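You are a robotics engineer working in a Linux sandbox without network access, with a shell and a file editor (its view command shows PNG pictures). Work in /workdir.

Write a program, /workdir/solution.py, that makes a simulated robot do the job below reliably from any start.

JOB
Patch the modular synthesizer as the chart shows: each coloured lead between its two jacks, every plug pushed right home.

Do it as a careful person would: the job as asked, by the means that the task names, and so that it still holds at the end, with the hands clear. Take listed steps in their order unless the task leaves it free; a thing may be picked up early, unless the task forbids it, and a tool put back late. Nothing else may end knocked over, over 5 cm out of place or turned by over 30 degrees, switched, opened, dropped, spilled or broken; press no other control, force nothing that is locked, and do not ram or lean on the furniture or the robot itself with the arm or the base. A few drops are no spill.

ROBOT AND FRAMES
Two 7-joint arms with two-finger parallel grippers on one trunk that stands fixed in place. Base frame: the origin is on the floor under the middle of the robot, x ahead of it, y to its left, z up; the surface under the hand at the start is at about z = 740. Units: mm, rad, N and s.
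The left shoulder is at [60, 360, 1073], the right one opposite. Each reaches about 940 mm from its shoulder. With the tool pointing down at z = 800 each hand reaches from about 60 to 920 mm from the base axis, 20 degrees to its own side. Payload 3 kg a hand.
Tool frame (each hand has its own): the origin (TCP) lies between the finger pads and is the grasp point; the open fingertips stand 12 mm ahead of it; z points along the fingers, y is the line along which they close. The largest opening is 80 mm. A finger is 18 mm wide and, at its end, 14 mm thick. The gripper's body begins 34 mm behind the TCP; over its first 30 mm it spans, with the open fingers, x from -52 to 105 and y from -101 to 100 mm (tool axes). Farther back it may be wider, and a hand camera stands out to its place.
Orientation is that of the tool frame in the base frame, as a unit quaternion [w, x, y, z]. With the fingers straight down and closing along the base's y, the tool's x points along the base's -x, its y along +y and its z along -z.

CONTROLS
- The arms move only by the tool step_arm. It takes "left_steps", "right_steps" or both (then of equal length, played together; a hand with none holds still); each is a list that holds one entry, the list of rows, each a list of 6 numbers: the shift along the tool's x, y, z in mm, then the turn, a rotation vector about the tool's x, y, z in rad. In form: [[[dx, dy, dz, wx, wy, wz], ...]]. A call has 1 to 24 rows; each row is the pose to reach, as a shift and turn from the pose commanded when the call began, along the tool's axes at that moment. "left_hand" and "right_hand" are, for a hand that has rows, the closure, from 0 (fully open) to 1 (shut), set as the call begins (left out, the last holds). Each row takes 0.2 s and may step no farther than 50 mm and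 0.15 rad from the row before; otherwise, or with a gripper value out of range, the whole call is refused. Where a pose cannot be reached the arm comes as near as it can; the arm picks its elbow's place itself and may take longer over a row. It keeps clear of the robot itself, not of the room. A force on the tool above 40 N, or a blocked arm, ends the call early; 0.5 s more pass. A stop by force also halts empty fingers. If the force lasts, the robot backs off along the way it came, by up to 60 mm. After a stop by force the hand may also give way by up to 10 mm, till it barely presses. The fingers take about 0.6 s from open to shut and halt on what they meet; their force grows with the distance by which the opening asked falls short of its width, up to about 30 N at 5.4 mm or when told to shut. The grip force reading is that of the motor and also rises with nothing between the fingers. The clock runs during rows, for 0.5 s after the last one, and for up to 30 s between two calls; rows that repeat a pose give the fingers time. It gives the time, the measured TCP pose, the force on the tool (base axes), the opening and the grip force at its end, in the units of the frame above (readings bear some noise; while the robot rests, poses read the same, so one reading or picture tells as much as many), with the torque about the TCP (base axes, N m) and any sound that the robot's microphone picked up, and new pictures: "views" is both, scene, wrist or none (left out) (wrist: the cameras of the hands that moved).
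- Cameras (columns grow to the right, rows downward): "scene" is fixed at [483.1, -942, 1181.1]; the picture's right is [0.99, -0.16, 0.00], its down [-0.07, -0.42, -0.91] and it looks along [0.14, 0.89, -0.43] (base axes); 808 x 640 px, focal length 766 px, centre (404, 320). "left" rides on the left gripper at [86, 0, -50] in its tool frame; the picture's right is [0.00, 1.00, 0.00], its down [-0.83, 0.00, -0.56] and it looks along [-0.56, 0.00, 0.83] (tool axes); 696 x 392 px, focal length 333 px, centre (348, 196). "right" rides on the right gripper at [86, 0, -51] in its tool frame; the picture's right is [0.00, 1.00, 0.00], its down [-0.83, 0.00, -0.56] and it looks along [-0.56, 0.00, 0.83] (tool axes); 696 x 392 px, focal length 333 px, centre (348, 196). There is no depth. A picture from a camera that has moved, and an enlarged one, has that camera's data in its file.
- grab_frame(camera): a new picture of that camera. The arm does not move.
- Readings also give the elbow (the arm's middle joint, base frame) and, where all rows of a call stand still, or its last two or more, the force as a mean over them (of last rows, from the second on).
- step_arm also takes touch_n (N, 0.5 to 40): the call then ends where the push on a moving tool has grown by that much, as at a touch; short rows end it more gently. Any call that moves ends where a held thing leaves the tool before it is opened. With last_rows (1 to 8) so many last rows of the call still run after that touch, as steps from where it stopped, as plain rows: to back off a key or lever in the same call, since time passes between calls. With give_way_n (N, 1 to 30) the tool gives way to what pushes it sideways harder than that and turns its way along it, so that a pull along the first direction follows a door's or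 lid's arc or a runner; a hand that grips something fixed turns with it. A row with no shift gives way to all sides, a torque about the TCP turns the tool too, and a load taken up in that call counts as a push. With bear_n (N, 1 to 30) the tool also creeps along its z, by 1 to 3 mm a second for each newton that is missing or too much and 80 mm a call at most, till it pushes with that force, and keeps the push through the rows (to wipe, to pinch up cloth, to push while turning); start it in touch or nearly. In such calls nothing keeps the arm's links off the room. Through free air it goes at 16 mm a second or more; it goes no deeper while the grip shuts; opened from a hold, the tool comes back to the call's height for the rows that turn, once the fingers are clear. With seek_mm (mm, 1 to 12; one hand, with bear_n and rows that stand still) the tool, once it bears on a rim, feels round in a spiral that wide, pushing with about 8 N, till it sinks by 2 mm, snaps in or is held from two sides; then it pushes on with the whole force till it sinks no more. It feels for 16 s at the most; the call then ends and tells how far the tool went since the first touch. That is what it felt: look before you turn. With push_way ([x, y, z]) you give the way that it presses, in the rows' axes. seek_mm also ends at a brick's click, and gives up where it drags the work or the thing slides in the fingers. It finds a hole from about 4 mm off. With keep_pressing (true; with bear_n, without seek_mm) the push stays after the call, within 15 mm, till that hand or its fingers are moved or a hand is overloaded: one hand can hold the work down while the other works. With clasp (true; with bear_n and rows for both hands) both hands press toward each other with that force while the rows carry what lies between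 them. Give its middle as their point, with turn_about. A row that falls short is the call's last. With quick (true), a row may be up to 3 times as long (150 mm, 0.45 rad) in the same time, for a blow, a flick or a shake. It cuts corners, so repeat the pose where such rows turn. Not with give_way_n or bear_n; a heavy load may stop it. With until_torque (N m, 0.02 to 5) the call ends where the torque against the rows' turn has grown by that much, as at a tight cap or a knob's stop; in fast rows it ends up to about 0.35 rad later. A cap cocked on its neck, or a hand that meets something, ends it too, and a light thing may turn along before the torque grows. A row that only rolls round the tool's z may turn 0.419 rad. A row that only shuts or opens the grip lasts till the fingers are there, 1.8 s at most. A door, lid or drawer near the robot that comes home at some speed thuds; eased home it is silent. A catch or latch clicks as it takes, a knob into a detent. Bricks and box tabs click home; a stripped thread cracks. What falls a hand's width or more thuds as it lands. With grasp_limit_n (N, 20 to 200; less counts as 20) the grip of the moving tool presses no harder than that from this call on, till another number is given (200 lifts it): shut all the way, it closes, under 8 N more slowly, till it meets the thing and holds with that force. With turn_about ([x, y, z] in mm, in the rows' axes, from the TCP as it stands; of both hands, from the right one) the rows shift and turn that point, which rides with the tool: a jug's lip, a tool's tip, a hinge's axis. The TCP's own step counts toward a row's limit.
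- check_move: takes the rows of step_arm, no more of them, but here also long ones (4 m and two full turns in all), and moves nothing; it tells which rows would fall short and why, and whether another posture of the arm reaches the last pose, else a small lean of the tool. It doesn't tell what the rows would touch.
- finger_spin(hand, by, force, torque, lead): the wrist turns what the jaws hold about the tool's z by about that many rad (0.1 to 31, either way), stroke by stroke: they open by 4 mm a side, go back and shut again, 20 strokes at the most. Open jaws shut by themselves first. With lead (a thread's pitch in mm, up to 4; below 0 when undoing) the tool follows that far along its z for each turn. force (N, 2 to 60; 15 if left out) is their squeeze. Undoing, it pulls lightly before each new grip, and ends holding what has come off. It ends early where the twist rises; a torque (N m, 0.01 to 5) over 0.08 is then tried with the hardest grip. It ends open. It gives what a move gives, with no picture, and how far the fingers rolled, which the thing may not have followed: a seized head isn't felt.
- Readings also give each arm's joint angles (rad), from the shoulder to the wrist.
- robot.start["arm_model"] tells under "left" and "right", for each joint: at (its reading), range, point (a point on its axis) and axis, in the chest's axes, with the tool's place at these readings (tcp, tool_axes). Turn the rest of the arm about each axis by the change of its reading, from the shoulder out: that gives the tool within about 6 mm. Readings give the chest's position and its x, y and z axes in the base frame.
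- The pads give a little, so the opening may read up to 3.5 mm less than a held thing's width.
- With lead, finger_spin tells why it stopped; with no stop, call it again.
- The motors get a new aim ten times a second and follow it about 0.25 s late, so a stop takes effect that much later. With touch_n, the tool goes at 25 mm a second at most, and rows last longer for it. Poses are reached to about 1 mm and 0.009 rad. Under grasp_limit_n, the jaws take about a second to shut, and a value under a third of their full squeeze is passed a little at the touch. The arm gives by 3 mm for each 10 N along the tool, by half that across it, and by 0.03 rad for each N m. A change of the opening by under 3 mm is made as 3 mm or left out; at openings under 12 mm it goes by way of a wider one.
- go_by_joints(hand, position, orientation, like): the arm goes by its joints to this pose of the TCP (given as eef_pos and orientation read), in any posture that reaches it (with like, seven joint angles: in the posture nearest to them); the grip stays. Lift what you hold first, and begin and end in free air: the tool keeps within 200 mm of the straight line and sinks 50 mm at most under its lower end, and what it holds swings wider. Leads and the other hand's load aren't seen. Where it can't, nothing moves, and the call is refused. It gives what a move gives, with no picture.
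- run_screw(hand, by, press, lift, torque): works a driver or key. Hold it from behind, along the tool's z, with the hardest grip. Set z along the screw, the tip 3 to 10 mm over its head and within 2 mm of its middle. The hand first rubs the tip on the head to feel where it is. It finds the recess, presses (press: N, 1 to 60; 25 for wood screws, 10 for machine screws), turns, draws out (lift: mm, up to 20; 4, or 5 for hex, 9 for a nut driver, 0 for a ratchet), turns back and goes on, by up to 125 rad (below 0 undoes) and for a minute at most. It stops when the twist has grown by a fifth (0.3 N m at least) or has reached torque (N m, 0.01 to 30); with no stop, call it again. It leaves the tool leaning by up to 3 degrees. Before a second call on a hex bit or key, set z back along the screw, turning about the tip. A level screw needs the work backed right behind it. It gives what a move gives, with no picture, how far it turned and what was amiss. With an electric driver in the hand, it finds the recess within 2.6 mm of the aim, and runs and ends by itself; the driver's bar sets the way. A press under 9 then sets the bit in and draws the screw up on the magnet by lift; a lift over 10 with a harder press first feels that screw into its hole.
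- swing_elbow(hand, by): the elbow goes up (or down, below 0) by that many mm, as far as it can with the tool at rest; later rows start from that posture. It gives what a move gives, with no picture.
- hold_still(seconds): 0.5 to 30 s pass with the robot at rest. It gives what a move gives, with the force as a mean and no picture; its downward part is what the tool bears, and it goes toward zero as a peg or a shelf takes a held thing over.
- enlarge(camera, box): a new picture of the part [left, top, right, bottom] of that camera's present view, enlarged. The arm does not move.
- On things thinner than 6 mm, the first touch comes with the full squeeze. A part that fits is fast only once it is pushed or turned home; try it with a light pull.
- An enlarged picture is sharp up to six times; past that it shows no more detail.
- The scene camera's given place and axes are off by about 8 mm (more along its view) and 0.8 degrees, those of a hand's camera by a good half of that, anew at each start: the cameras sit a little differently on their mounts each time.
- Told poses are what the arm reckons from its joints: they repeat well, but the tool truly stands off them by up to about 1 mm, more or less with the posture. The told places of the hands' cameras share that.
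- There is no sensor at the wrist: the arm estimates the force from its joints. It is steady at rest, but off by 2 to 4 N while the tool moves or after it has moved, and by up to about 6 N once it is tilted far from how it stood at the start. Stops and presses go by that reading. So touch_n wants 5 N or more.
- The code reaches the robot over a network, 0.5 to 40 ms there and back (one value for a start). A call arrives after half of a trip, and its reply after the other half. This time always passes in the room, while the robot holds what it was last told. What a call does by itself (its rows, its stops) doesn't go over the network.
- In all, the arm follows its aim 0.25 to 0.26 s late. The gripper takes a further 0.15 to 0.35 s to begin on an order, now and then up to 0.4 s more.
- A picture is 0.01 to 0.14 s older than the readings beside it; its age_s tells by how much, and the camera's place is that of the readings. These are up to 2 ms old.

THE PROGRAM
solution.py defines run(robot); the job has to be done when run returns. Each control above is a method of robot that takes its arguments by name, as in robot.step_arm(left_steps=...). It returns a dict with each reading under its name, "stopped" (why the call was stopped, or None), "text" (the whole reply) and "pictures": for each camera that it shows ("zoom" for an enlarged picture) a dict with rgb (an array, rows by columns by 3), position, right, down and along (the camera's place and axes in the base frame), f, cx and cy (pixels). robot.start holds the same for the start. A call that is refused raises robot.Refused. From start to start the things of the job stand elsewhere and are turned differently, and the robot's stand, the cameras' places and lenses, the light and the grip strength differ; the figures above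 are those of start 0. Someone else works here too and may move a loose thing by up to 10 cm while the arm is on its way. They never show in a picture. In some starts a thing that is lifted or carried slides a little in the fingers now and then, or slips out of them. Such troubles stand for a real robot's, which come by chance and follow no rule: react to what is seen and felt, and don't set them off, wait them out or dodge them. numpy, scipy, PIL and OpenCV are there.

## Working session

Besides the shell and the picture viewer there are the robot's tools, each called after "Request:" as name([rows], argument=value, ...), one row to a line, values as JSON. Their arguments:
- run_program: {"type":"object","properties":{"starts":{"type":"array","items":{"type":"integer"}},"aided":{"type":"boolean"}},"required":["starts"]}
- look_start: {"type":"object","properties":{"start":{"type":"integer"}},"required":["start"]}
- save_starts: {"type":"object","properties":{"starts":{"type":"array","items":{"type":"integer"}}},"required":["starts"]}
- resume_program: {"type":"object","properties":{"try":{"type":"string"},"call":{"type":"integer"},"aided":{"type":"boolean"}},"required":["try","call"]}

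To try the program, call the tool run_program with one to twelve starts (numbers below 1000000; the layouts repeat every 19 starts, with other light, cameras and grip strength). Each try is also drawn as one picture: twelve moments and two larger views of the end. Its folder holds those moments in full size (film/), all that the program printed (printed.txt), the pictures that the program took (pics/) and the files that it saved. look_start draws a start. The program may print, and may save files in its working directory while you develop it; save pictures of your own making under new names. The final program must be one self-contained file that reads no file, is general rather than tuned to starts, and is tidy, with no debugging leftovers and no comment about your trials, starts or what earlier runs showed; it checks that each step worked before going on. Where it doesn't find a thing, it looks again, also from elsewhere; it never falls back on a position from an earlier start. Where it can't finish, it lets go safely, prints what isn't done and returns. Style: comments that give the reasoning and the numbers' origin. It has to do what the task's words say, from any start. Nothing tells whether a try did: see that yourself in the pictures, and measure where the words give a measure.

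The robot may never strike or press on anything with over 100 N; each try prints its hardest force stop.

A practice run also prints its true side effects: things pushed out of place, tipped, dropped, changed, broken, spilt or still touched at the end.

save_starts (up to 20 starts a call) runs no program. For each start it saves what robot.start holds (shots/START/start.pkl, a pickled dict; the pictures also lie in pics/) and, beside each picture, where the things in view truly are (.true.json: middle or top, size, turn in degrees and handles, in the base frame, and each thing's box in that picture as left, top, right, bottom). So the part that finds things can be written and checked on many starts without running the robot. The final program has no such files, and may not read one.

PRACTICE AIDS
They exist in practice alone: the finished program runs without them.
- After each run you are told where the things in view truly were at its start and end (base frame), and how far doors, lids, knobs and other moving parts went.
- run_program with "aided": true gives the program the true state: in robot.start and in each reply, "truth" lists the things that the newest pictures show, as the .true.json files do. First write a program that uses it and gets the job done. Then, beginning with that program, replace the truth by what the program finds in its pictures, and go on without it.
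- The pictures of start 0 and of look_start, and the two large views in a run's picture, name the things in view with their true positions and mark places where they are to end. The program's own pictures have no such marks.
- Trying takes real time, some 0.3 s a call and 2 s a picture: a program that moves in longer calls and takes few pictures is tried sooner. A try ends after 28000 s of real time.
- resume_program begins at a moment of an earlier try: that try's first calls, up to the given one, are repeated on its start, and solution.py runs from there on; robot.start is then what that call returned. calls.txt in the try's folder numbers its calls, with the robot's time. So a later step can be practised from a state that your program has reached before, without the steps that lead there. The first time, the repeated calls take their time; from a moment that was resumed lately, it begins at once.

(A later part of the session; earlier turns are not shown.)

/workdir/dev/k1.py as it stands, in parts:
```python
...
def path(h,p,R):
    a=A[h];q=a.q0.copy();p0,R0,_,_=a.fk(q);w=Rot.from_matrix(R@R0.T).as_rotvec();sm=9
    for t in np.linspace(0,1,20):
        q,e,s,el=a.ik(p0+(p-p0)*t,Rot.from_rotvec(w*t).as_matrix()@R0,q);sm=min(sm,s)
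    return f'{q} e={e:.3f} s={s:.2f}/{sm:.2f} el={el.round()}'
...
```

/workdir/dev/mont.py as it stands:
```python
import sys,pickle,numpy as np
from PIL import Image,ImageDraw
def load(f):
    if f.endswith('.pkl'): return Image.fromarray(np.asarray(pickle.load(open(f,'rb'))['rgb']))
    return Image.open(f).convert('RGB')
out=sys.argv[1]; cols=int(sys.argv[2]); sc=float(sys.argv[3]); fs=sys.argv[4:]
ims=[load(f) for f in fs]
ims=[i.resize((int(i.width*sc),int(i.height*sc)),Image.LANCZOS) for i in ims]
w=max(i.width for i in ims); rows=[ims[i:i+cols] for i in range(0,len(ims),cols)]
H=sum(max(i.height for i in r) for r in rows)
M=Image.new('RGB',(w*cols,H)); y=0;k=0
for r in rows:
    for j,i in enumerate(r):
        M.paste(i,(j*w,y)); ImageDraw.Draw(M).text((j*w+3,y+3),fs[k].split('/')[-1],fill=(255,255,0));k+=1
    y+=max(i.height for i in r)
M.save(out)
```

```bash
cd /workdir; cut -c1-230 runs/007_start0/printed.txt | head -70
```

```text
pic p000 left
rel [2.8 0.3 0. ] -> [3.  0.3 0.1] [1.4, 0.6, 1.2] [-0.18, 0.08, 0.03] 10.4  []
rel [ 0.   0.  -1.6] -> [ 3.1  0.5 -1.2] [2.0, 1.5, 0.4] [-0.22, 0.14, 0.06] 10.4  []
pic p001 left
   TRUTH orange plug [643.0, 16.0, 818.0] -167.0 1
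rel [ 0.   0.  -1.6] -> [ 3.1  0.2 -2.7] [1.9, 0.1, 0.6] [-0.06, 0.17, 0.11] 10.4  []
rel [ 0.   0.  -1.6] -> [ 3.1  0.2 -2.8] [0.4, 1.1, 4.6] [-0.03, 0.21, 0.11] 10.4  []
rel [ 0.   0.  -1.6] -> [ 3.2  0.2 -2.9] [-0.1, 1.6, 6.4] [-0.02, 0.27, 0.11] 10.4  []
rel [ 0.   0.  -1.6] -> [ 3.2  0.3 -2.9] [-1.6, 2.4, 10.4] [0.01, 0.31, 0.11] 10.4  []
pic p002 left
   TRUTH orange plug [643.0, 16.0, 816.0] -167.0 1
rel [ 0.   0.  -1.6] -> [ 3.4  0.2 -3. ] [-2.2, 3.0, 12.1] [0.0, 0.32, 0.1] 10.4  []
rel [ 0.   0.  -1.6] -> [ 3.4  0.4 -9.2] [1.6, 1.4, 4.5] [-0.05, 0.21, 0.18] 10.7  []
rel [ 0.   0.  -1.6] -> [ 3.4  0.4 -9.5] [0.8, 1.3, 6.3] [-0.03, 0.24, 0.17] 10.7  []
rel [ 0.   0.  -1.6] -> [  3.2   0.4 -10.1] [0.6, 1.8, 8.1] [-0.03, 0.31, 0.2] 10.7  []
pic p003 left
   TRUTH orange plug [643.0, 16.0, 809.0] -167.0 1
rel [ 0.   0.  -1.6] -> [  3.4   0.6 -10.9] [0.6, 2.7, 10.0] [-0.05, 0.4, 0.18] 10.7  []
rel [ 0.   0.  -1.6] -> [  3.5   0.3 -11.8] [-0.7, 3.3, 13.4] [-0.04, 0.41, 0.22] 10.7  []
rel [ 0.   0.  -1.6] -> [  3.3   0.7 -12.7] [-0.8, 4.0, 13.4] [-0.13, 0.44, 0.25] 10.7  []
rel [ 0.   0.  -1.6] -> [  3.6   0.5 -15.1] [-1.7, 3.0, 13.6] [0.0, 0.36, 0.27] 10.7  ['heard: snap']
pic p004 left
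   TRUTH orange plug [643.0, 16.0, 804.0] -167.0 1
rel [ 0.   0.  -1.6] -> [  3.5   0.4 -15.6] [-1.9, 3.8, 14.3] [-0.05, 0.39, 0.27] 10.7  []
rel [ 0.   0.  -1.6] -> [  3.5   0.4 -15.7] [-3.3, 4.4, 17.2] [-0.04, 0.39, 0.28] 10.7  []
rel [ 0.   0.  -1.6] -> [  3.5   0.1 -17. ] [-1.6, 3.7, 15.9] [-0.15, 0.37, 0.26] 10.7  []
rel [ 0.   0.  -1.6] -> [  3.6   0.1 -17. ] [-5.8, 5.6, 19.9] [-0.14, 0.35, 0.28] 10.4  []
pic p005 left
   TRUTH orange plug [643.0, 16.0, 803.0] -167.0 0
rel [ 0.   0.  -1.6] -> [  3.6   0.1 -17.1] [-4.4, 5.6, 22.6] [-0.14, 0.37, 0.29] 10.7  []
pic p006 left
   TRUTH orange plug [643.0, 16.0, 803.0] -167.0 0
time_s: 53.8
left_eef_pos: [643.0, 15.5, 815.1]
left_orientation: [-0.002, 0.707, -0.707, 0.003]
left_wrist_force: [-4.4, 5.6, 22.6]
left_ft_torque: [-0.14, 0.37, 0.29]
left_opening: 10.7
left_grasp_force: 29.7
left_joint angles: [0.85, 0.77, -0.358, 1.676, 0.36, 0.756, 1.894]
left_elbow: [264.0, 171.9, 1245.9]
right_eef_pos: [400.4, -300.4, 999.6]
right_orientation: [0.0, 0.0, 1.0, 0.001]
right_wrist_force: [0.7, -0.4, -1.5]
right_ft_torque: [0.05, 0.04, 0.04]
right_opening: 24.2
right_grasp_force: 0.0
right_joint angles: [0.086, -0.539, 0.091, 2.796, 0.063, 0.885, 0.124]
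right_elbow: [-32.1, -360.1, 1385.9]
left joints allow a turn about the tool's z of: [6.283, -0.349]
chest position: [-0.7, 0.2, 1073.2]
chest axes: [[1.0, 0.0, 0.0007], [0.0, 1.0, -0.0001], [-0.0007, 0.0001, 1.0]]
pic p007 scene
pic p008 scene
   TRUTH orange plug [643.0, 16.0, 803.0] -167.0 0
rel [0.  0.  1.6] -> [  3.5   0.1 -17. ] [-3.3, 4.8, 19.1] [-0.16, 0.33, 0.29] 10.7  []
rel [0.  0.  1.6] -> [  3.5   0.1 -17. ] [-2.3, 4.4, 17.0] [-0.17, 0.32, 0.3] 10.7  []
rel [0.  0.  1.6] -> [  3.5   0.  -16.9] [-0.9, 3.0, 13.2] [-0.15, 0.27, 0.29] 10.7  []
rel [0.  0.  1.6] -> [  3.5   0.  -16.9] [0.0, 2.8, 11.0] [-0.18, 0.25, 0.29] 10.7  []
rel [0.  0.  1.6] -> [  3.5   0.  -16.8] [-0.9, 2.8, 8.2] [-0.19, 0.24, 0.28] 10.7  []
rel [0.  0.  1.6] -> [  3.4  -0.1 -16.7] [2.8, 1.2, 5.1] [-0.2, 0.24, 0.28] 10.7  []
rel [0.  0.  1.6] -> [  3.5   0.  -17.1] [2.5, -0.7, 2.1] [-0.3, 0.3, 0.28] 10.7  []
rel [0.  0.  1.6] -> [  3.4   0.  -16.9] [3.9, 0.2, 0.3] [-0.27, 0.27, 0.29] 10.4  []
rel [0.  0.  1.6] -> [  3.4  -0.1 -16.8] [3.9, 0.1, -1.3] [-0.26, 0.25, 0.27] 10.4  []
rel [0.  0.  1.6] -> [  3.2   0.1 -16.1] [3.2, 0.0, -6.4] [-0.17, 0.18, 0.25] 10.4  []
rel [0.  0.  1.6] -> [  3.3   0.  -14.4] [1.1, 1.0, -5.7] [-0.34, 0.05, 0.18] 10.4  []
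rel [0.  0.  1.6] -> [  3.5   0.  -13.4] [1.7, 1.5, -6.9] [-0.4, 0.17, 0.17] 10.4  []
rel [0.  0.  1.6] -> [ 3.7 -0.1 -5.6] [-2.1, 1.8, -0.3] [-0.1, 0.24, 0.08] 10.4  ['heard: pop']
rel [0.  0.  1.6] -> [ 3.4  0.1 -6.6] [0.5, -0.2, 1.1] [-0.37, -0.02, 0.32] 10.4  []
rel [0.  0.  1.6] -> [ 3.1  0.1 -6.4] [2.7, -0.1, -0.1] [-0.38, -0.17, 0.31] 10.4  []
```

```bash
cd /workdir/dev; R=../runs/007_start0; python3 mont.py m0.png 2 1 $R/p000.pkl $R/p001.pkl $R/p003.pkl $R/p006.pkl $R/p009.pkl $R/p011.pkl;  R=../runs/005_start0; python3 mont.py m1.png 3 0.66 $R/p001.pkl $R/p006.pkl $R/p007.pkl $R/p008.pkl $R/p009.pkl $R/p010.pkl $R/p011.pkl $R/p012.pkl $R/p013.pkl $R/p014.pkl $R/p015.pkl $R/p016.pkl
```

```text
(no output)
```

View /workdir/dev/m0.png

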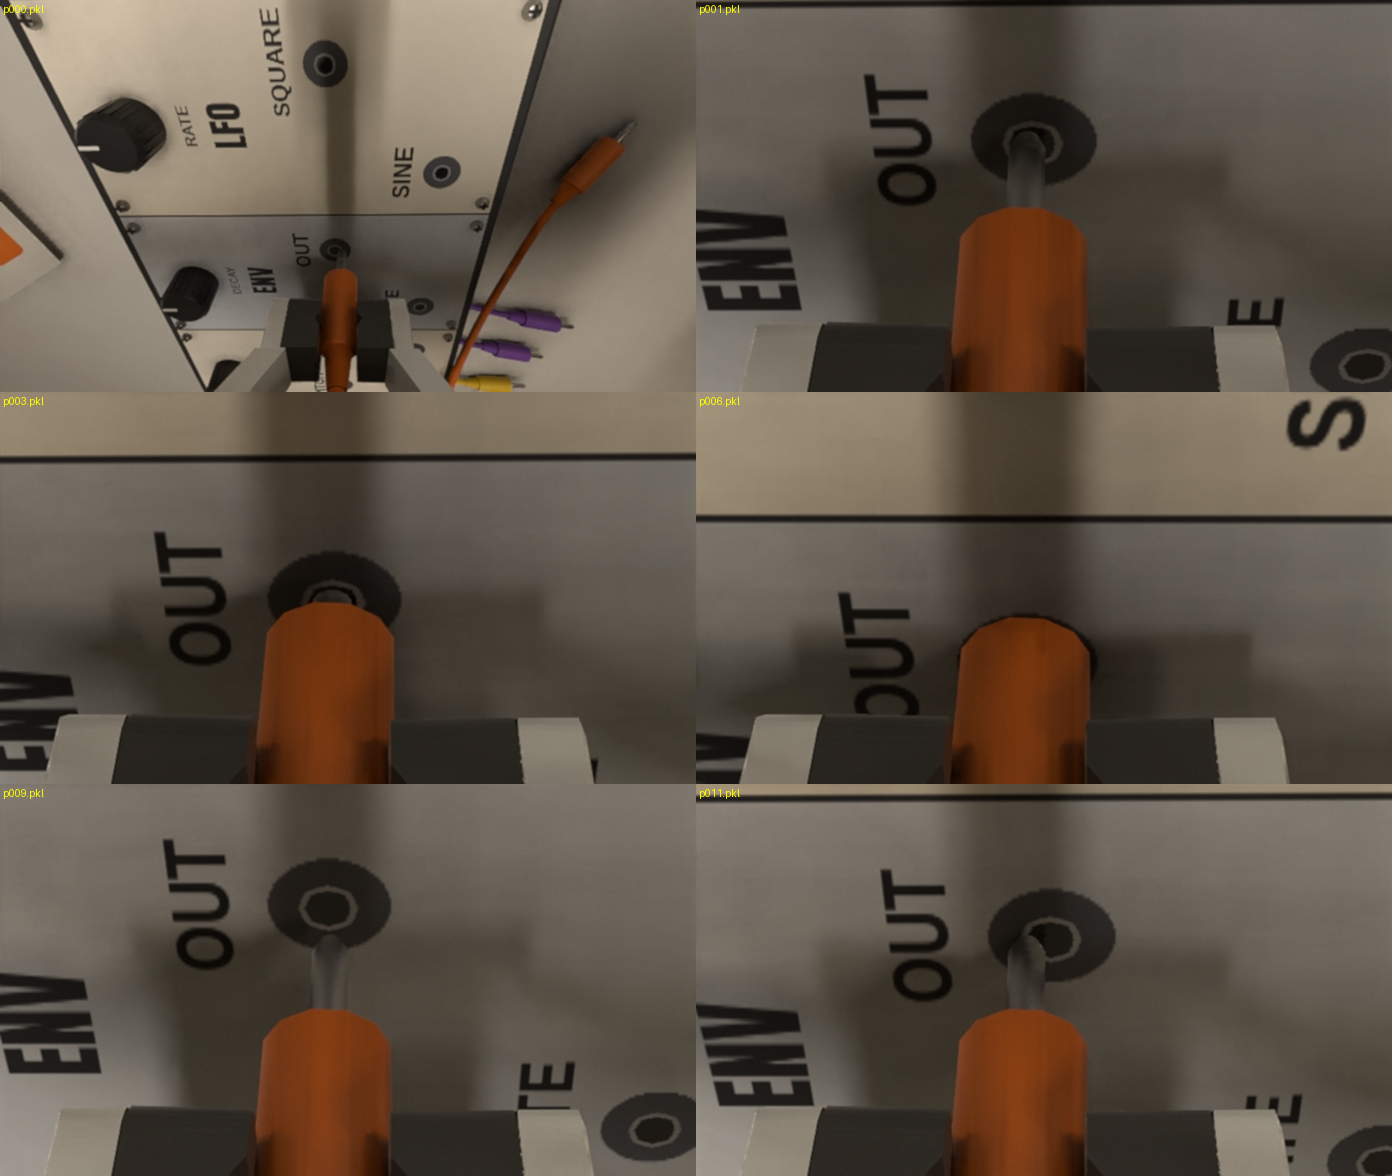

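View /workdir/dev/m1.png

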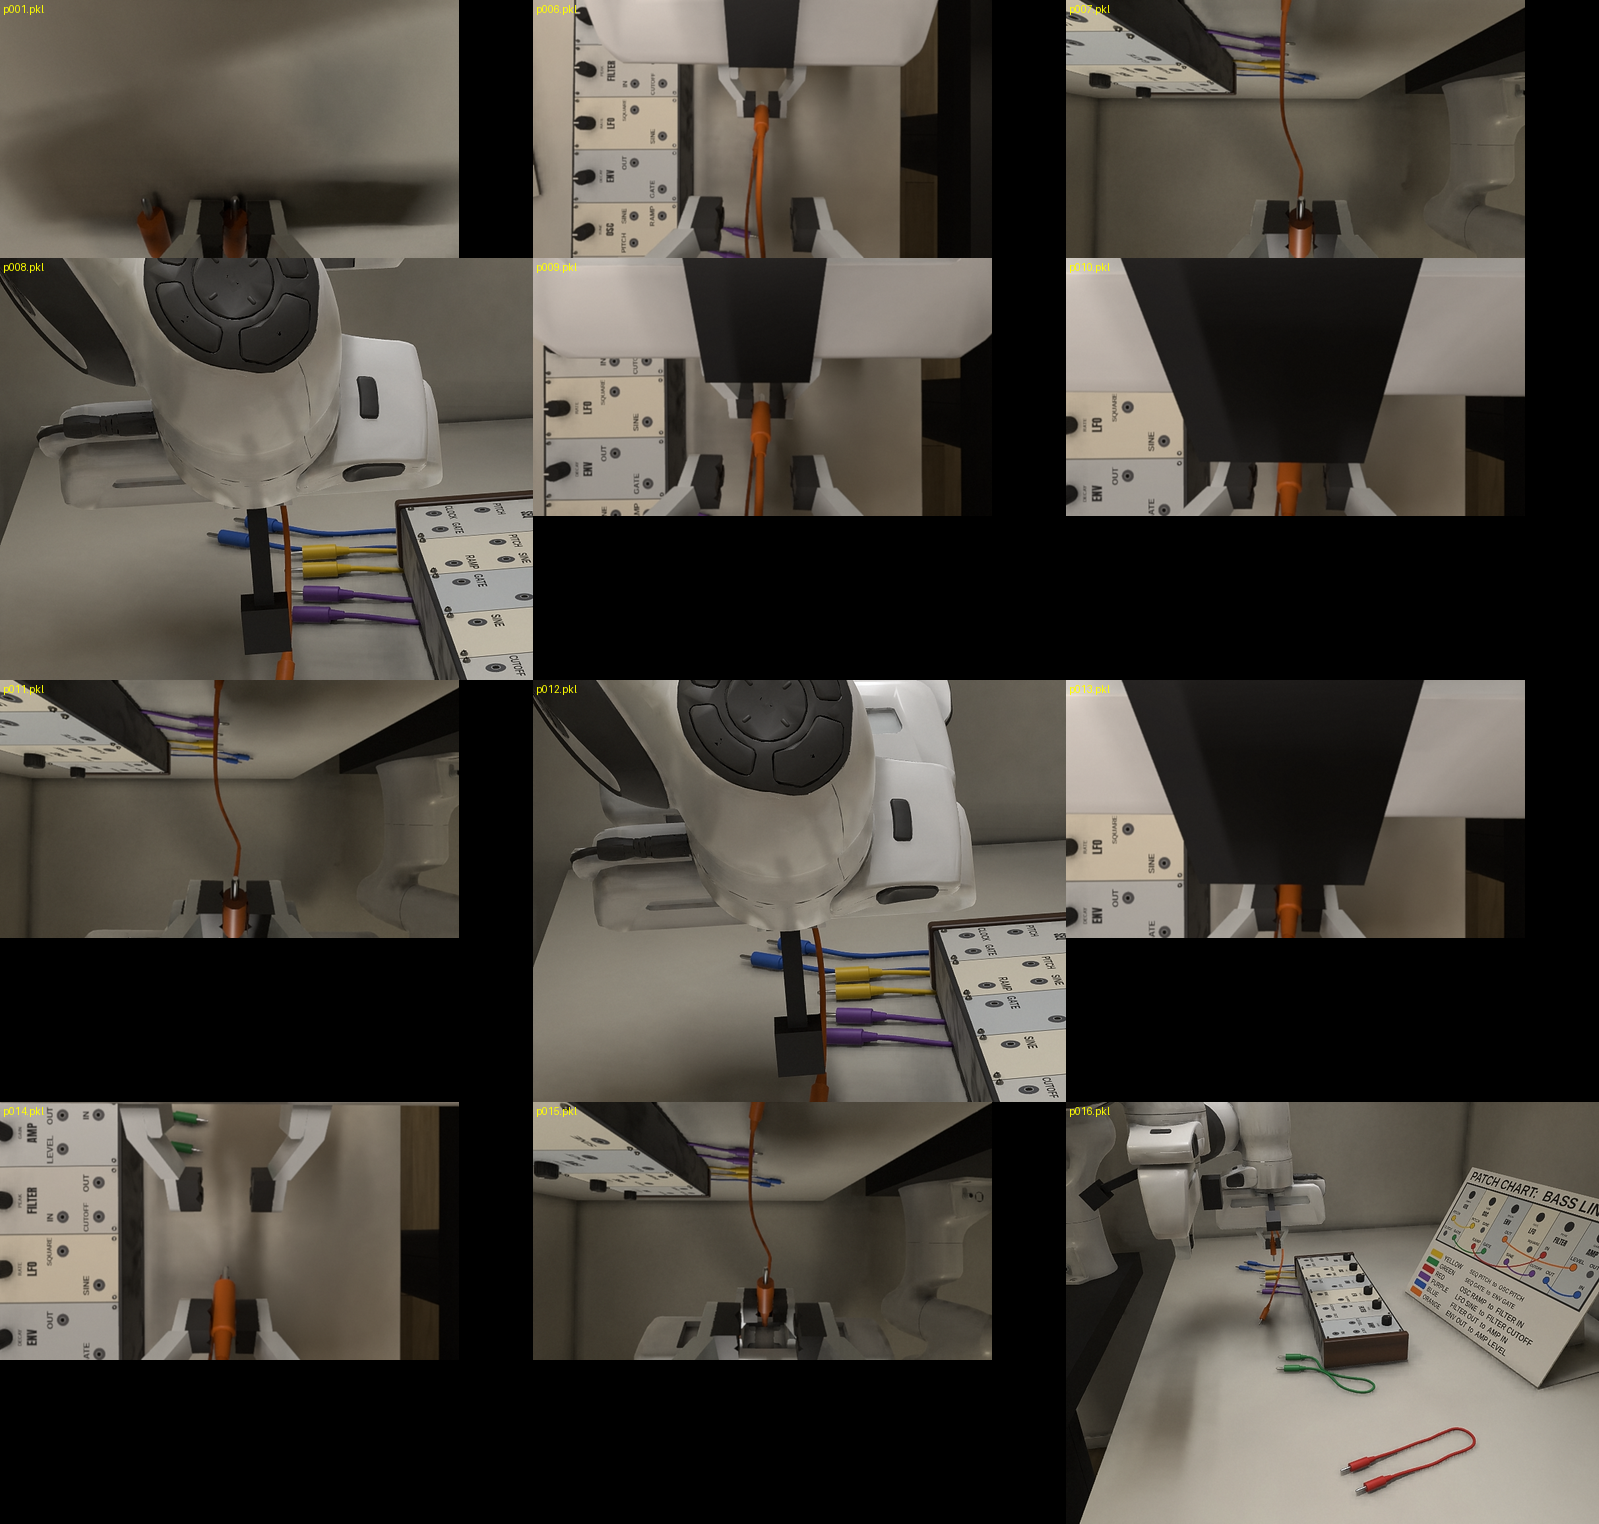

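```bash
cd /workdir/dev; cat rng.py; python3 mont.py m0.png 3 0.7 ../runs/008_start{0,6,7,11,12,18}/p004.pkl ../runs/008_start{0,6,7,11,12,18}/p005.pkl ../runs/008_start{0,6,7,11,12,18}/p002.pkl
```

```text
import pickle,numpy as np,cv2
np.set_printoptions(precision=1, suppress=True, linewidth=160)
JK=np.array([(0,187),(0,153),(36,187),(36,119),(36,85),(0,85),(0,51),(36,17),(0,-17),(36,-51),(36,-85),(0,-85),(0,-119),(36,-153),(36,-187),(0,-187)],float)
def rect(p,z,x0=450,x1=950,y0=-400,y1=400):
    X,Y=np.meshgrid(np.arange(x0,x1),np.arange(y0,y1),indexing='ij')
    P=np.stack([X,Y,np.full_like(X,z)],-1)-p['position']
    w=P@p['along']
    u=p['cx']+p['f']*(P@p['right'])/w-.5; v=p['cy']+p['f']*(P@p['down'])/w-.5
    return cv2.remap(np.asarray(p['rgb']),u.astype(np.float32),v.astype(np.float32),cv2.INTER_LINEAR)
for s in range(19):
    st=pickle.load(open(f'shots/{s}/start.pkl','rb'))
    out=[]
    for c in ('left','right','scene'):
        im=rect(st['pictures'][c],789); g=np.log(im.mean(2)+5).astype(np.float32)
        d=cv2.GaussianBlur(g,(0,0),8)-cv2.GaussianBlur(g,(0,0),3)
        valid=cv2.erode((im.max(2)>0).astype(np.uint8),np.ones((21,21)))
        d=np.clip(d,-.15,.15)*valid
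        best=(0,)
        for a in np.arange(-25,25.1,1):
            R=np.array([[np.cos(np.radians(a)),-np.sin(np.radians(a))],[np.sin(np.radians(a)),np.cos(np.radians(a))]])
            acc=np.zeros_like(d)
            allp=[(r,v) for r in (0,36) for v in range(-187,188,34)]
            for q in allp:
                w=1 if any((JK==q).all(1)) else -1
                o=np.round(R@q).astype(int); acc+=w*np.roll(d,(-o[0],-o[1]),(0,1))
            i,j=np.unravel_index(acc.argmax(),acc.shape)
            if acc[i,j]>best[0]: best=(round(float(acc[i,j]),2),int(i+450),int(j-400),float(a))
        out.append(best)
    print(s,out)
```

View /workdir/dev/m0.png

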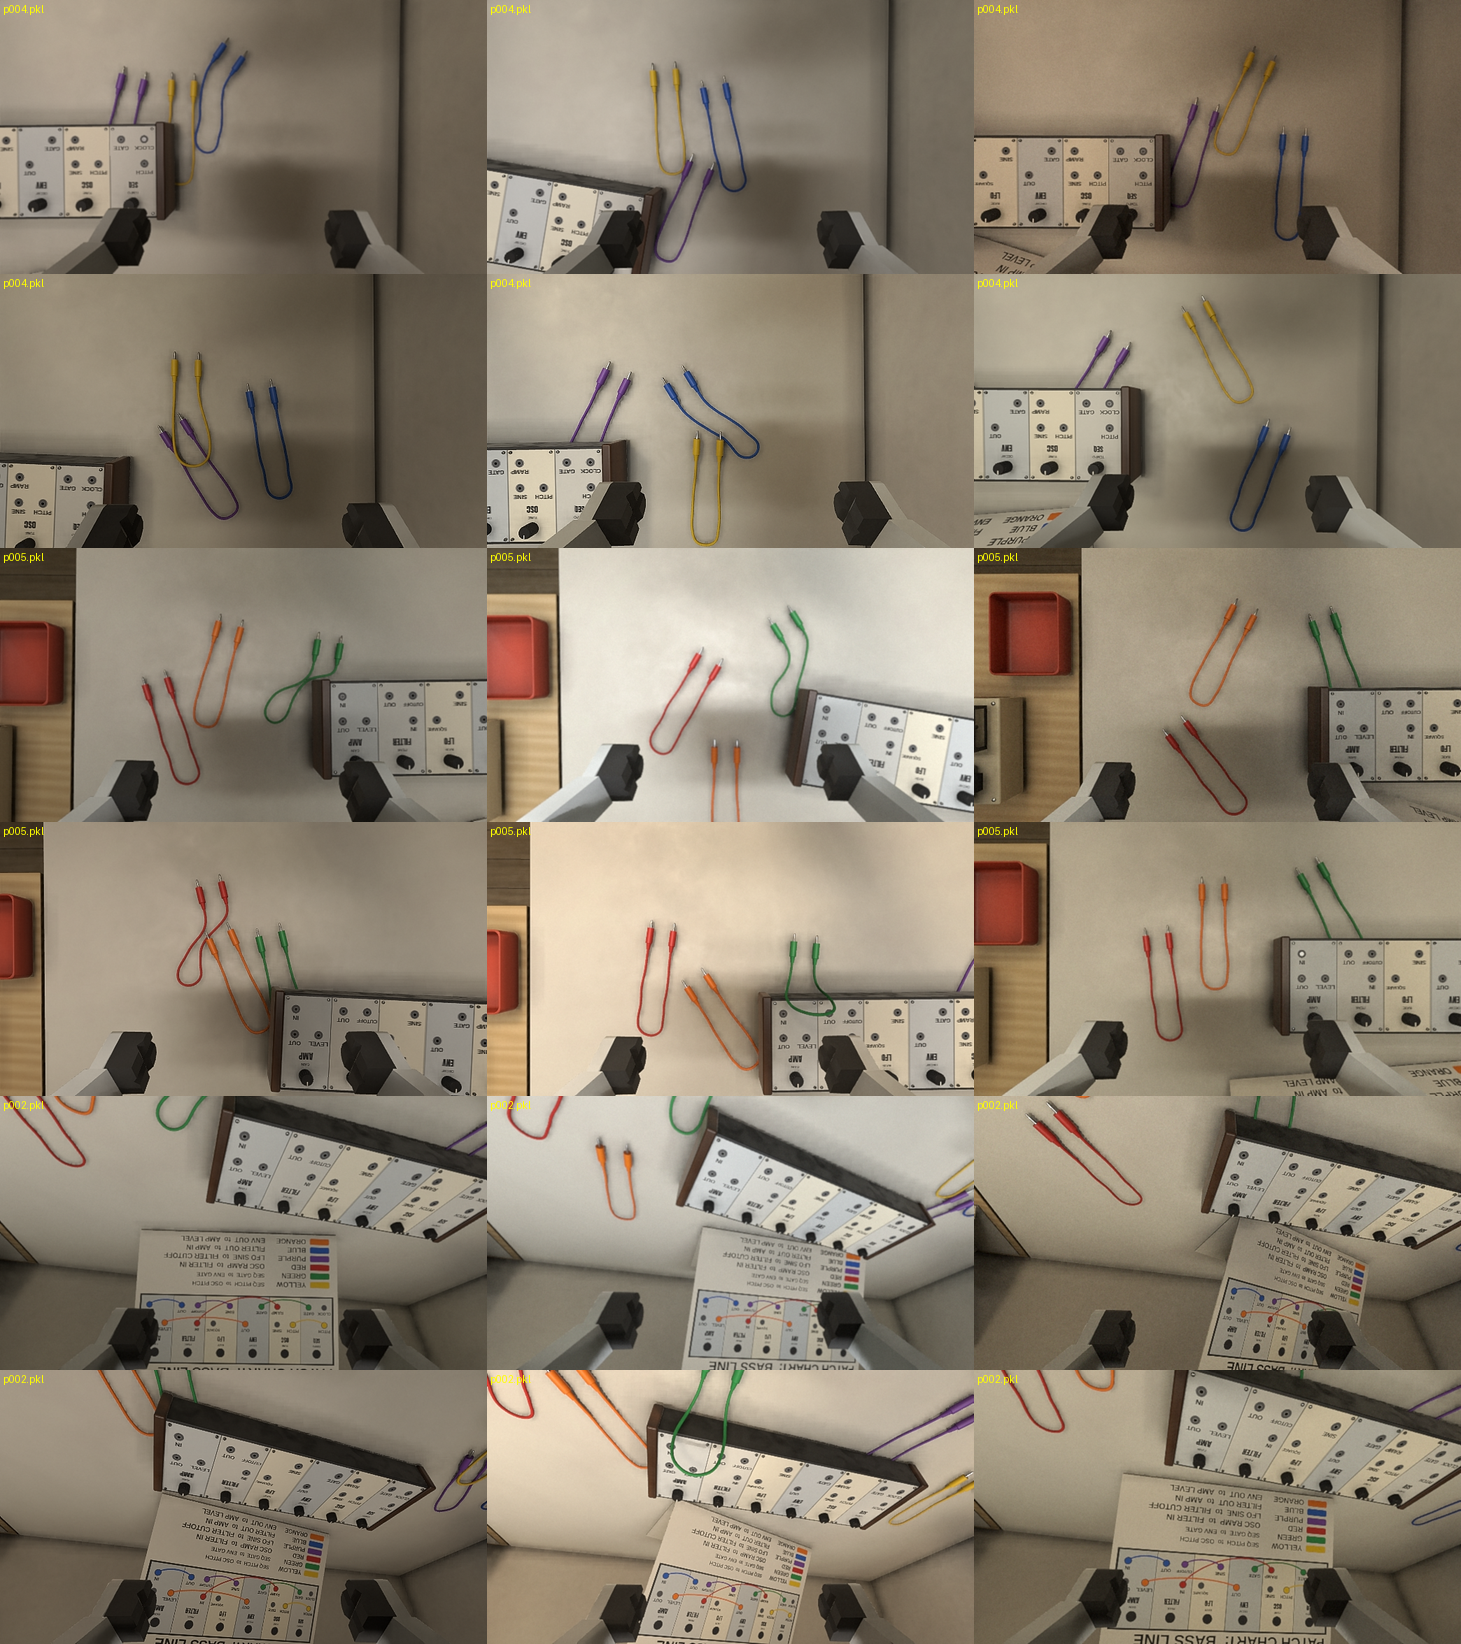

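```bash
cd /workdir; cat > dev/col.py <<'E'
import pickle,json,numpy as np,cv2,glob
np.set_printoptions(precision=2, suppress=True, linewidth=160)
from collections import defaultdict
H=defaultdict(list)
def proj(p,X):
    X=np.array(X,float)-p['position']; z=X@p['along']
    return np.array([p['cx']+p['f']*(X@p['right'])/z,p['cy']+p['f']*(X@p['down'])/z])
for s in (0,6,7,11,12,18):
  for n in (4,5,6,8,10,12,14,16,18,20):
    p=pickle.load(open(f'runs/008_start{s}/p{n:03d}.pkl','rb'))
    im=np.asarray(p['rgb']).astype(np.float32)
    m=im.mean(2)>60
    g=np.median(im[m]/im[m].mean(1,keepdims=True),0)
    if n in (4,5): print(s,n,g,np.median(im))
    w=im/g
    hsv=cv2.cvtColor(w.astype(np.float32)/255,cv2.COLOR_RGB2HSV)
    for t in p['truth'] or []:
        if t['name'].endswith('plug'):
            u,v=proj(p,t['centre']).astype(int)
            if 3<u<690 and 3<v<280:
                q=hsv[v-2:v+3,u-2:u+3].reshape(-1,3); q=q[np.argsort(q[:,1])[-8:]]
                H[t['name']].append(np.median(q,0))
for k,v in H.items():
    v=np.array(v); v=v[v[:,1]>.25]; v[:,0]=(v[:,0]+40)%360-40
    print(k,len(v),np.percentile(v,[0,5,50,95,100],axis=0).T.round(2).tolist())
E
python3 dev/col.py; python3 dev/rng.py
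```

```text
0 4 [1.11 1.01 0.88] 106.0
0 5 [1.07 1.02 0.91] 126.0
6 4 [1.08 1.01 0.91] 118.0
6 5 [1.04 1.01 0.95] 198.0
7 4 [1.18 1.01 0.81] 103.0
7 5 [1.11 1.02 0.87] 124.0
11 4 [1.13 1.02 0.85] 94.0
11 5 [1.1  1.01 0.89] 133.0
12 4 [1.1  1.02 0.88] 140.0
12 5 [1.1  1.01 0.88] 181.0
18 4 [1.1  1.03 0.87] 120.0
18 5 [1.11 1.03 0.87] 137.0
blue plug 40 [[221.06, 221.34, 222.69, 224.29, 227.18], [0.29, 0.66, 0.72, 0.75, 0.76], [0.26, 0.31, 0.43, 0.61, 0.61]]
yellow plug 48 [[44.0, 45.24, 47.28, 48.51, 48.81], [0.58, 0.69, 0.82, 0.87, 0.98], [0.27, 0.32, 0.49, 0.69, 0.74]]
purple plug 54 [[263.78, 264.5, 267.75, 274.34, 275.14], [0.32, 0.49, 0.56, 0.58, 0.62], [0.19, 0.21, 0.38, 0.58, 0.6]]
green plug 50 [[131.69, 132.47, 137.9, 139.17, 141.48], [0.35, 0.52, 0.59, 0.63, 0.64], [0.26, 0.27, 0.35, 0.54, 0.6]]
orange plug 38 [[19.03, 22.67, 24.04, 25.53, 25.82], [0.33, 0.69, 0.79, 0.84, 0.86], [0.31, 0.42, 0.59, 0.8, 0.87]]
0 [(1.75, 603, 0, 0.0), (1.77, 607, 4, 1.0), (2.56, 598, -11, 1.0)]
1 [(1.63, 588, 27, 6.0), (2.14, 594, 31, 6.0), (2.05, 601, 52, 6.0)]
2 [(1.78, 688, -21, -1.0), (2.63, 677, -7, -1.0), (2.47, 675, -15, -1.0)]
3 [(2.02, 774, -91, 17.0), (1.99, 832, 52, -19.0), (2.65, 610, -13, 2.0)]
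4 [(1.98, 687, -4, -3.0), (2.53, 680, -14, -2.0), (2.51, 689, 16, -3.0)]
5 [(1.71, 759, 27, 17.0), (2.22, 645, -54, 2.0), (2.51, 651, -43, 2.0)]
6 [(2.09, 674, 3, -10.0), (1.88, 663, -9, -10.0), (1.7, 729, -162, -24.0)]
7 [(1.86, 626, 38, 1.0), (2.16, 624, 40, 1.0), (2.28, 631, 62, 0.0)]
8 [(2.0, 893, 24, -10.0), (2.49, 604, -53, 1.0), (2.59, 601, -50, 1.0)]
9 [(2.57, 658, 53, -3.0), (2.27, 656, 52, -4.0), (2.6, 662, 49, -4.0)]
10 [(2.03, 744, -9, -4.0), (2.58, 730, -8, -4.0), (2.2, 860, 13, -9.0)]
11 [(1.83, 710, -89, -2.0), (2.37, 682, -62, -3.0), (2.32, 689, -95, -2.0)]
12 [(2.0, 884, 84, -19.0), (2.59, 678, -67, 1.0), (2.59, 691, -58, -1.0)]
13 [(2.0, 607, 34, -2.0), (1.54, 620, -57, -24.0), (1.93, 696, 11, -7.0)]
14 [(1.75, 863, -79, 19.0), (2.57, 700, -70, -1.0), (2.57, 670, -68, 0.0)]
15 [(2.28, 667, 52, 1.0), (1.62, 659, 50, 2.0), (1.67, 751, 19, -4.0)]
16 [(1.84, 851, 40, 17.0), (2.26, 617, -45, -12.0), (2.44, 606, -46, -11.0)]
17 [(1.88, 684, -76, 14.0), (2.61, 681, -69, 13.0), (1.89, 843, -89, 23.0)]
18 [(1.57, 795, 41, -8.0), (2.44, 591, -18, 0.0), (2.11, 702, -71, -17.0)]
```

```bash
mkdir -p /workdir/src; cd /workdir/src; cat > a_head.py <<'E'
"""Patch the modular synthesizer as its chart shows.

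A plug lies on the table but has to go in upright, between neighbours 34 mm away, and only a hand
that holds it from behind has room for that. So one hand (the giver) picks the plug up by its front
end and holds it out, and the other (the inserter) takes it along its axis and pushes it home.

Lengths are in mm, forces in N and angles in degrees; places are in the base frame unless said.
"""
import itertools

import cv2
import numpy as np
from scipy.optimize import least_squares
from scipy.spatial import cKDTree
from scipy.spatial.transform import Rotation

# The synthesizer, from the middle of its front row of jacks: x to its back, y to its left.
# The jacks stand on a 34 mm grid in two rows 36 mm apart, each in a dark ring.
JACKS = {
    "SEQ CLOCK": (0, 187), "SEQ GATE": (0, 153), "SEQ PITCH": (36, 187),
    "OSC PITCH": (36, 119), "OSC SINE": (36, 85), "OSC RAMP": (0, 85),
    "ENV GATE": (0, 51), "ENV OUT": (36, 17), "LFO SINE": (0, -17), "LFO SQUARE": (36, -51),
    "FILTER IN": (36, -85), "FILTER CUTOFF": (0, -85), "FILTER OUT": (0, -119),
    "AMP LEVEL": (36, -153), "AMP OUT": (36, -187), "AMP IN": (0, -187),
}
JACK_XY = np.array(list(JACKS.values()), float)
RING_RADIUS = 6.2
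CASE_X, CASE_Y, CASE_HEIGHT = (-24.0, 112.0), 218.0, 52.0
TABLE_Z = 740.0  # from the task; the panel's measured height refines it

# A plug, measured back from the front face of its body: pin ahead, then body, sleeve and cord.
PIN, BODY, SLEEVE = 14.0, 26.0, 10.0
BODY_RADIUS, CORD_RADIUS, CORD_LENGTH = 5.45, 2.0, 296.0
HUES = {"red": 0, "orange": 24, "yellow": 47, "green": 138, "blue": 222, "purple": 270}

UP = np.array([0.0, 0.0, 1.0])
DOWN = np.diag([-1.0, 1.0, -1.0])  # fingers down, camera toward the robot


class Trouble(Exception):
    """A step did not work; the caller looks again and tries anew."""


# ---------------------------------------------------------------------------- geometry

def unit(v):
    v = np.asarray(v, float)
    return v / np.maximum(np.linalg.norm(v, axis=-1, keepdims=True), 1e-9)


def turn(axis, degrees):
    return Rotation.from_euler(axis, degrees, degrees=True).as_matrix()


def from_rotvec(vector):
    return Rotation.from_rotvec(vector).as_matrix()


def to_rotvec(matrix):
    return Rotation.from_matrix(matrix).as_rotvec()


def heading(v):
    return np.degrees(np.arctan2(v[1], v[0]))


def level(degrees):
    """The level unit vector with this heading."""
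    return turn("z", degrees)[:, 0]


def wrap(degrees):
    return (degrees + 180.0) % 360.0 - 180.0


def at_height(point, z):
    return np.array([point[0], point[1], z], float)


def upright(yaw, lean=0.0):
    """Fingers down, turned by yaw; a lean of 34 makes the hand's camera look straight down."""
    return turn("z", yaw) @ turn("y", lean) @ DOWN
E
cat > b_view.py <<'E'


# ---------------------------------------------------------------------------- pictures

class View:
    """A picture of a hand's camera, with the camera's place corrected by its mounting error."""

    def __init__(self, picture, hand, tool, mount=np.zeros(6), gain=np.ones(3)):
        self.rgb = np.asarray(picture["rgb"]).astype(np.float32) / np.float32(gain)
        self.f = picture["f"]
        self.centre = np.array([picture["cx"], picture["cy"]]) - 0.5  # in array indices
        self.told_place = np.array(picture["position"], float)
        self.told_axes = np.array([picture[k] for k in ("right", "down", "along")], float).T
        self.hand, self.tool = hand, tool
        self.remount(mount)
        self._colours = None

    def remount(self, mount):
        """mount: the camera's shift (mm) and turn (rad) from its told place, in tool axes."""
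        axes = self.tool[1]
        self.place = self.told_place + axes @ mount[:3]
        self.axes = from_rotvec(axes @ mount[3:]) @ self.told_axes

    def project(self, points):
        local = (np.asarray(points, float) - self.place) @ self.axes
        return self.centre + self.f * local[..., :2] / np.maximum(local[..., 2:], 1.0)

    def ray(self, pixels):
        local = (np.asarray(pixels, float) - self.centre) / self.f
        return np.concatenate([local, np.ones_like(local[..., :1])], -1) @ self.axes.T

    def on_plane(self, pixels, z):
        ray = self.ray(pixels)
        return self.place + ray * (z - self.place[2]) / np.minimum(ray[..., 2:], -1e-3)

    def inside(self, points, margin=0):
        pixels = self.project(points)
        return np.all((pixels >= margin) & (pixels < np.array(self.rgb.shape[1::-1]) - margin), -1)

    def sample(self, image, points, outside=0.0):
        """The values of an image of this view at the points' pixels."""
        pixels = np.clip(self.project(points), -9, 9999).astype(np.float32)
        rows = pixels if pixels.ndim == 3 else pixels.reshape(-1, 1, 2)
        values = cv2.remap(image, rows, None, cv2.INTER_LINEAR, borderValue=float(outside))
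        return values.reshape(pixels.shape[:-1])

    def brightness(self):
        return np.log(self.rgb.mean(2) + 8.0)

    def mask(self, colour=None):
        """1 where the picture shows this lead colour (any of them if None), else 0."""
        if self._colours is None:
            rgb = cv2.GaussianBlur(self.rgb, (0, 0), 0.6)
            hue = cv2.cvtColor(rgb, cv2.COLOR_RGB2HSV)[..., 0]
            off = np.abs(wrap(hue[..., None] - np.float32(list(HUES.values()))))
            # Leads are 0.5 to 0.85 saturated; half of that marks their edge. The 12 keeps the
            # grain of dark parts from passing as colour.
            strength = np.ptp(rgb, axis=2) / (rgb.max(2) + 12.0)
            needed = np.float32([0.42, 0.45, 0.42, 0.27, 0.33, 0.25])[off.argmin(2)]
            self._colours = np.where((strength > needed) & (off.min(2) < 25), off.argmin(2), -1)
        if colour is None:
            return np.float32(self._colours >= 0)
        return np.float32(self._colours == list(HUES).index(colour))


def white_balance(rgb):
    """Table and panel fill most of a picture from above, and they are nearly grey."""
    pixels = np.asarray(rgb, float).reshape(-1, 3)
    pixels = pixels[pixels.mean(1) >= np.median(pixels.mean(1))]
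    return np.median(pixels / np.maximum(pixels.mean(1, keepdims=True), 1.0), axis=0)


def grid(x_range, y_range, z, step=1.0):
    x, y = np.meshgrid(np.arange(*x_range, step), np.arange(*y_range, step), indexing="ij")
    return np.stack([x, y, np.full_like(x, z, float)], -1)


def circle(count):
    angles = np.arange(count) * 2 * np.pi / count
    return np.stack([np.cos(angles), np.sin(angles), np.zeros(count)], -1)
E
cat > c_panel.py <<'E'


# ---------------------------------------------------------------------------- the panel

class Panel:
    """Where the synthesizer stands: the middle of its front row of jacks, and its yaw."""

    def __init__(self, origin, yaw):
        self.origin, self.yaw = np.array(origin, float), float(yaw)
        self.axes = turn("z", yaw)
        self.z = self.origin[2]
        self.table = self.z - CASE_HEIGHT
        self.jacks = self.origin + JACK_XY @ self.axes[:, :2].T

    def local(self, points):
        return (np.asarray(points, float) - self.origin) @ self.axes

    def distance(self, points):
        """How far points are from the case, seen from above; below 0 inside it."""
        local = self.local(points)
        x = np.maximum(CASE_X[0] - local[..., 0], local[..., 0] - CASE_X[1])
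        y = np.abs(local[..., 1]) - CASE_Y
        return np.hypot(np.maximum(x, 0), np.maximum(y, 0)) + np.minimum(np.maximum(x, y), 0)


def find_rings(view, z, x_range, y_range):
    """The places on the plane z that are dark in a ring and brighter all round it."""
    points = grid(x_range, y_range, z)
    plan = cv2.GaussianBlur(view.sample(view.brightness(), points), (0, 0), 0.7)

    def shifted(offset):
        move = np.float32([[1, 0, -offset[1]], [0, 1, -offset[0]]])
        return cv2.warpAffine(plan, move, plan.shape[::-1])

    steps = [shifted(way * (RING_RADIUS + 1.8)) - shifted(way * (RING_RADIUS - 1.6))
             for way in circle(10)]
    score = np.sort(steps, axis=0)[2] * view.inside(points, 8)  # a label may spoil two ways
    peaks = (score > 0.15) & (score >= cv2.dilate(score, np.ones((13, 13))))
    rings = (fit_ring(view, point) for point in points[peaks])
    return np.array([ring for ring in rings if ring is not None]).reshape(-1, 3)


def fit_ring(view, guess, share=0.7):
    """The middle of the ring near guess, from at least that share of its outer edge, or None."""
    ways, radii = circle(48), np.arange(3.6, 9.0, 0.1)
    brightness, coloured = view.brightness(), view.mask()
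    middle = np.array(guess, float)
    for _ in range(3):
        points = middle + ways[:, None] * radii[:, None]
        rise = cv2.GaussianBlur(view.sample(brightness, points), (15, 1), 2.5)
        rise = rise[:, 8:] - rise[:, :-8]
        edge = radii[4:-4][rise.argmax(1)]
        seen = (rise.max(1) > 0.08) & (view.sample(coloured, points, 1).max(1) < 0.5)
        if seen.mean() < share:
            return None
        edges = (middle + ways * edge[:, None])[seen, :2]
        fit = least_squares(
            lambda c: np.append(np.linalg.norm(edges - c[:2], axis=1) - c[2], c[2] - RING_RADIUS),
            [*middle[:2], RING_RADIUS], loss="cauchy", f_scale=0.2)
        middle[:2] = fit.x[:2]
    round_enough = (np.abs(fit.fun[:-1]) < 0.45).sum() >= share * len(ways)
    return middle if round_enough and abs(fit.x[2] - RING_RADIUS) < 0.7 else None


def match_panel(rings, z):
    """The panel whose jacks lie on most of the rings, or None if fewer than 11 of the 16 do.

    The pattern shifted along itself matches 9 jacks at the most, so 11 leaves no doubt.
    """
    if len(rings) < 11:
        return None
    tree, best = cKDTree(rings[:, :2]), (0.0, None)
    for yaw in np.arange(-60.0, 60.0, 0.75):
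        pattern = JACK_XY @ turn("z", yaw)[:2, :2].T
        origins = (rings[:, None, :2] - pattern).reshape(-1, 2)
        misses = tree.query(origins[:, None] + pattern, distance_upper_bound=9.0)[0]
        scores = np.maximum(1 - (misses / 9.0) ** 2, 0).sum(1)
        if scores.max() > best[0]:
            best = (scores.max(), Panel([*origins[scores.argmax()], z], yaw))
    matched = (tree.query(best[1].jacks[:, :2])[0] < 9.0).sum()
    return best[1] if matched >= 11 else None


def sight_jacks(view, panel):
    """The jacks that a view shows near their expected places, as (indices, pixels)."""
    low, high = panel.jacks.min(0) - 30, panel.jacks.max(0) + 30
    rings = find_rings(view, panel.z, (low[0], high[0]), (low[1], high[1]))
    miss, index = cKDTree(panel.jacks).query(rings)
    near = (miss < 14) & (np.linalg.norm(rings - view.place, axis=1) < 480)
    return index[near], view.project(rings[near])


def calibrate(views, panel):
    """Fit the panel's place and both cameras' mounting errors to the rings in all the views.

    Each view may also stand off by the arm's own error. The task gives the sizes: about 4 mm and
    0.5 degrees for a mount, under 1 mm for an arm. Returns the panel, the mounts and the misfit.
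    """
    sights = [(view, *sight_jacks(view, panel)) for view in views]
    sights = [sight for sight in sights if len(sight[1]) >= 3]
    mount_size = np.repeat([4.0, np.radians(0.5)], 3)
    arm_size = np.repeat([0.4, np.radians(0.05)], 3)

    def unpack(x):
        mounts = dict(zip(("left", "right"), x[4:16].reshape(2, 6) * mount_size))
        return Panel(panel.origin + x[:3], panel.yaw + x[3]), mounts

    def misses(x):
        fitted, mounts = unpack(x)
        result = []
        for (view, index, pixels), own in zip(sights, x[16:].reshape(-1, 6)):
            view.remount(mounts[view.hand] + own * arm_size)
            result.append((view.project(fitted.jacks[index]) - pixels).ravel() * 333 / view.f)
        return np.concatenate(result)

    x = np.zeros(16 + 6 * len(sights))
    for scale in (20.0, 0.5):  # first in plain squares, then deaf to a misread ring
        x = least_squares(lambda x: np.append(np.arcsinh(misses(x) / scale) * scale / 0.15, x[4:]),
                          x, diff_step=None).x
    misfit = np.median(np.abs(misses(x)))
    fitted, mounts = unpack(x)
    for view in views:
        view.remount(mounts[view.hand])
    return fitted, mounts, misfit
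E
cat > ../dev/tl.py <<'E'
import pickle,glob,time,sys,os
src=''.join(open(f).read() for f in sorted(glob.glob('/workdir/src/[a-z]_*.py')))
open('/workdir/dev/_all.py','w').write(src)
sys.path.insert(0,'/workdir/dev')
from _all import *
np.set_printoptions(precision=2, suppress=True, linewidth=170)
def old(s,n,gain=None,mount=np.zeros(6)):
    p=pickle.load(open(f'/workdir/runs/008_start{s}/p{n:03d}.pkl','rb'))
    v=View(p,p['cam'],p['pose_'+p['cam']],mount,white_balance(p['rgb']) if gain is None else gain); v.truth=p['truth']; return v
E
cat > ../dev/t1.py <<'E'
from tl import *
res={}
for s in (0,6,7,11,12,18):
    t=time.time()
    V={n:old(s,n) for n in (0,2,4,5,6,8,10,12,14,16,18,20)}
    rings=np.vstack([find_rings(V[n],792,(450,950),(-400,400)) for n in (4,5,6,8)])
    P=match_panel(rings,792); t1=time.time()
    print(s,len(rings),P and (P.origin,P.yaw))
    if P is None: P=match_panel(np.vstack([find_rings(V[n],792,(450,950),(-400,400)) for n in (14,16,4,5)]),792)
    print([len(sight_jacks(v,P)[0]) for v in V.values()]); t2=time.time()
    P2,M,mis=calibrate(list(V.values()),P)
    print('  ',P2.origin,round(P2.yaw,2),mis,{k:(m[:3],np.degrees(m[3:])) for k,m in M.items()},t1-t,time.time()-t2)
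    res[s]=(P2.origin,P2.yaw,M)
    P2,M,mis=calibrate([V[n] for n in (4,5,6,8,10,12,14,16)],P2)
    print('  ',P2.origin,round(P2.yaw,2),mis,{k:(m[:3],np.degrees(m[3:])) for k,m in M.items()})
pickle.dump(res,open('cal008.pkl','wb'))
E
cd ../dev; python3 t1.py
```

```text
0 30 (array([606.28,  -2.22, 792.  ]), 2.25)
[3, 14, 1, 8, 10, 10, 4, 10, 10, 13, 0, 5]
   [606.38  -2.   792.43] 1.16 0.0205778907452829 {'left': (array([ 2.88,  3.13, -2.77]), array([ 0.45, -0.13, -0.21])), 'right': (array([ 0.08, -2.75, -0.8 ]), array([ 0.16,  0.4 , -0.3 ]))} 2.2613394260406494 2.319511651992798
   [606.66  -2.13 793.99] 1.17 0.02071533917490694 {'left': (array([ 3.16,  3.24, -4.28]), array([ 0.45, -0.11, -0.23])), 'right': (array([ 0.6 , -2.81, -2.33]), array([ 0.15,  0.41, -0.3 ]))}
6 15 (array([670.89,  -1.76, 792.  ]), -10.5)
[4, 0, 3, 0, 6, 7, 7, 2, 15, 5, 0, 0]
   [674.4   -3.05 792.1 ] -9.67 0.015141725764429346 {'left': (array([ 3.59,  0.36, -3.47]), array([ 0.22, -0.09,  0.21])), 'right': (array([-1.27, -0.04, -6.54]), array([-0.12, -0.53, -0.09]))} 1.9196267127990723 3.146604061126709
   [673.87  -3.2  789.83] -9.7 0.019074812856126472 {'left': (array([ 2.9 ,  0.26, -1.22]), array([ 0.21, -0.12,  0.24])), 'right': (array([-2.09, -0.19, -4.53]), array([-0.16, -0.49, -0.08]))}
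7 36 (array([623.61,  34.22, 792.  ]), 0.75)
[9, 12, 7, 7, 12, 9, 8, 9, 9, 13, 0, 3]
   [623.13  33.62 792.58] 0.22 0.05127671471830933 {'left': (array([ 6.2 ,  0.4 , -7.19]), array([ 0.06, -0.37, -0.12])), 'right': (array([ 4.96, -1.01, -3.  ]), array([ 0.4 , -0.01,  0.16]))} 2.6752727031707764 2.637004852294922
   [622.75  33.6  790.38] 0.19 0.051744100867613864 {'left': (array([ 5.05,  0.38, -5.43]), array([ 0.05, -0.29, -0.07])), 'right': (array([ 4.4 , -0.93, -1.02]), array([0.36, 0.02, 0.18]))}
11 30 (array([681.59, -65.76, 792.  ]), -3.0)
[5, 15, 0, 8, 3, 11, 3, 13, 8, 15, 0, 8]
   [682.05 -71.18 792.34] -3.02 0.029744038072578437 {'left': (array([-2.92,  0.58,  8.07]), array([-0.31,  0.22,  0.32])), 'right': (array([-2.76, -0.95,  1.46]), array([ 0.31, -0.09,  0.34]))} 1.8034248352050781 2.3605401515960693
   [681.98 -71.12 791.46] -3.01 0.028318512163296276 {'left': (array([-3.22,  0.48,  8.65]), array([-0.34,  0.3 ,  0.29])), 'right': (array([-3.13, -0.94,  2.22]), array([ 0.34, -0.11,  0.33]))}
12 34 (array([673.93, -62.62, 792.  ]), 0.75)
[9, 13, 6, 8, 6, 11, 7, 11, 10, 16, 3, 6]
   [673.76 -63.15 793.69] 0.4 0.06339300888079956 {'left': (array([-5.09, -3.  ,  1.75]), array([ 0.09, -0.12,  0.4 ])), 'right': (array([ 5.75, -2.17, -4.2 ]), array([-0.44,  0.14, -0.34]))} 2.4406628608703613 2.351759910583496
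   [673.93 -63.1  794.53] 0.44 0.06712238386870768 {'left': (array([-4.92, -3.06,  0.91]), array([ 0.13, -0.08,  0.37])), 'right': (array([ 5.84, -2.26, -5.27]), array([-0.4 ,  0.19, -0.39]))}
18 38 (array([590.88, -20.05, 792.  ]), 0.0)
[12, 11, 8, 9, 10, 11, 8, 10, 11, 10, 2, 4]
   [595.01 -19.52 793.62] -0.08 0.029612879798080857 {'left': (array([ 1.51, -0.16, -5.45]), array([ 0.54, -0.6 ,  0.12])), 'right': (array([-2.87,  1.34, -6.66]), array([0.01, 0.5 , 0.13]))} 2.4124228954315186 2.102483034133911
   [594.64 -19.55 791.36] -0.05 0.029349423873530303 {'left': (array([ 0.88, -0.25, -3.32]), array([ 0.56, -0.61,  0.1 ])), 'right': (array([-3.55,  1.42, -4.58]), array([0.03, 0.48, 0.12]))}
```

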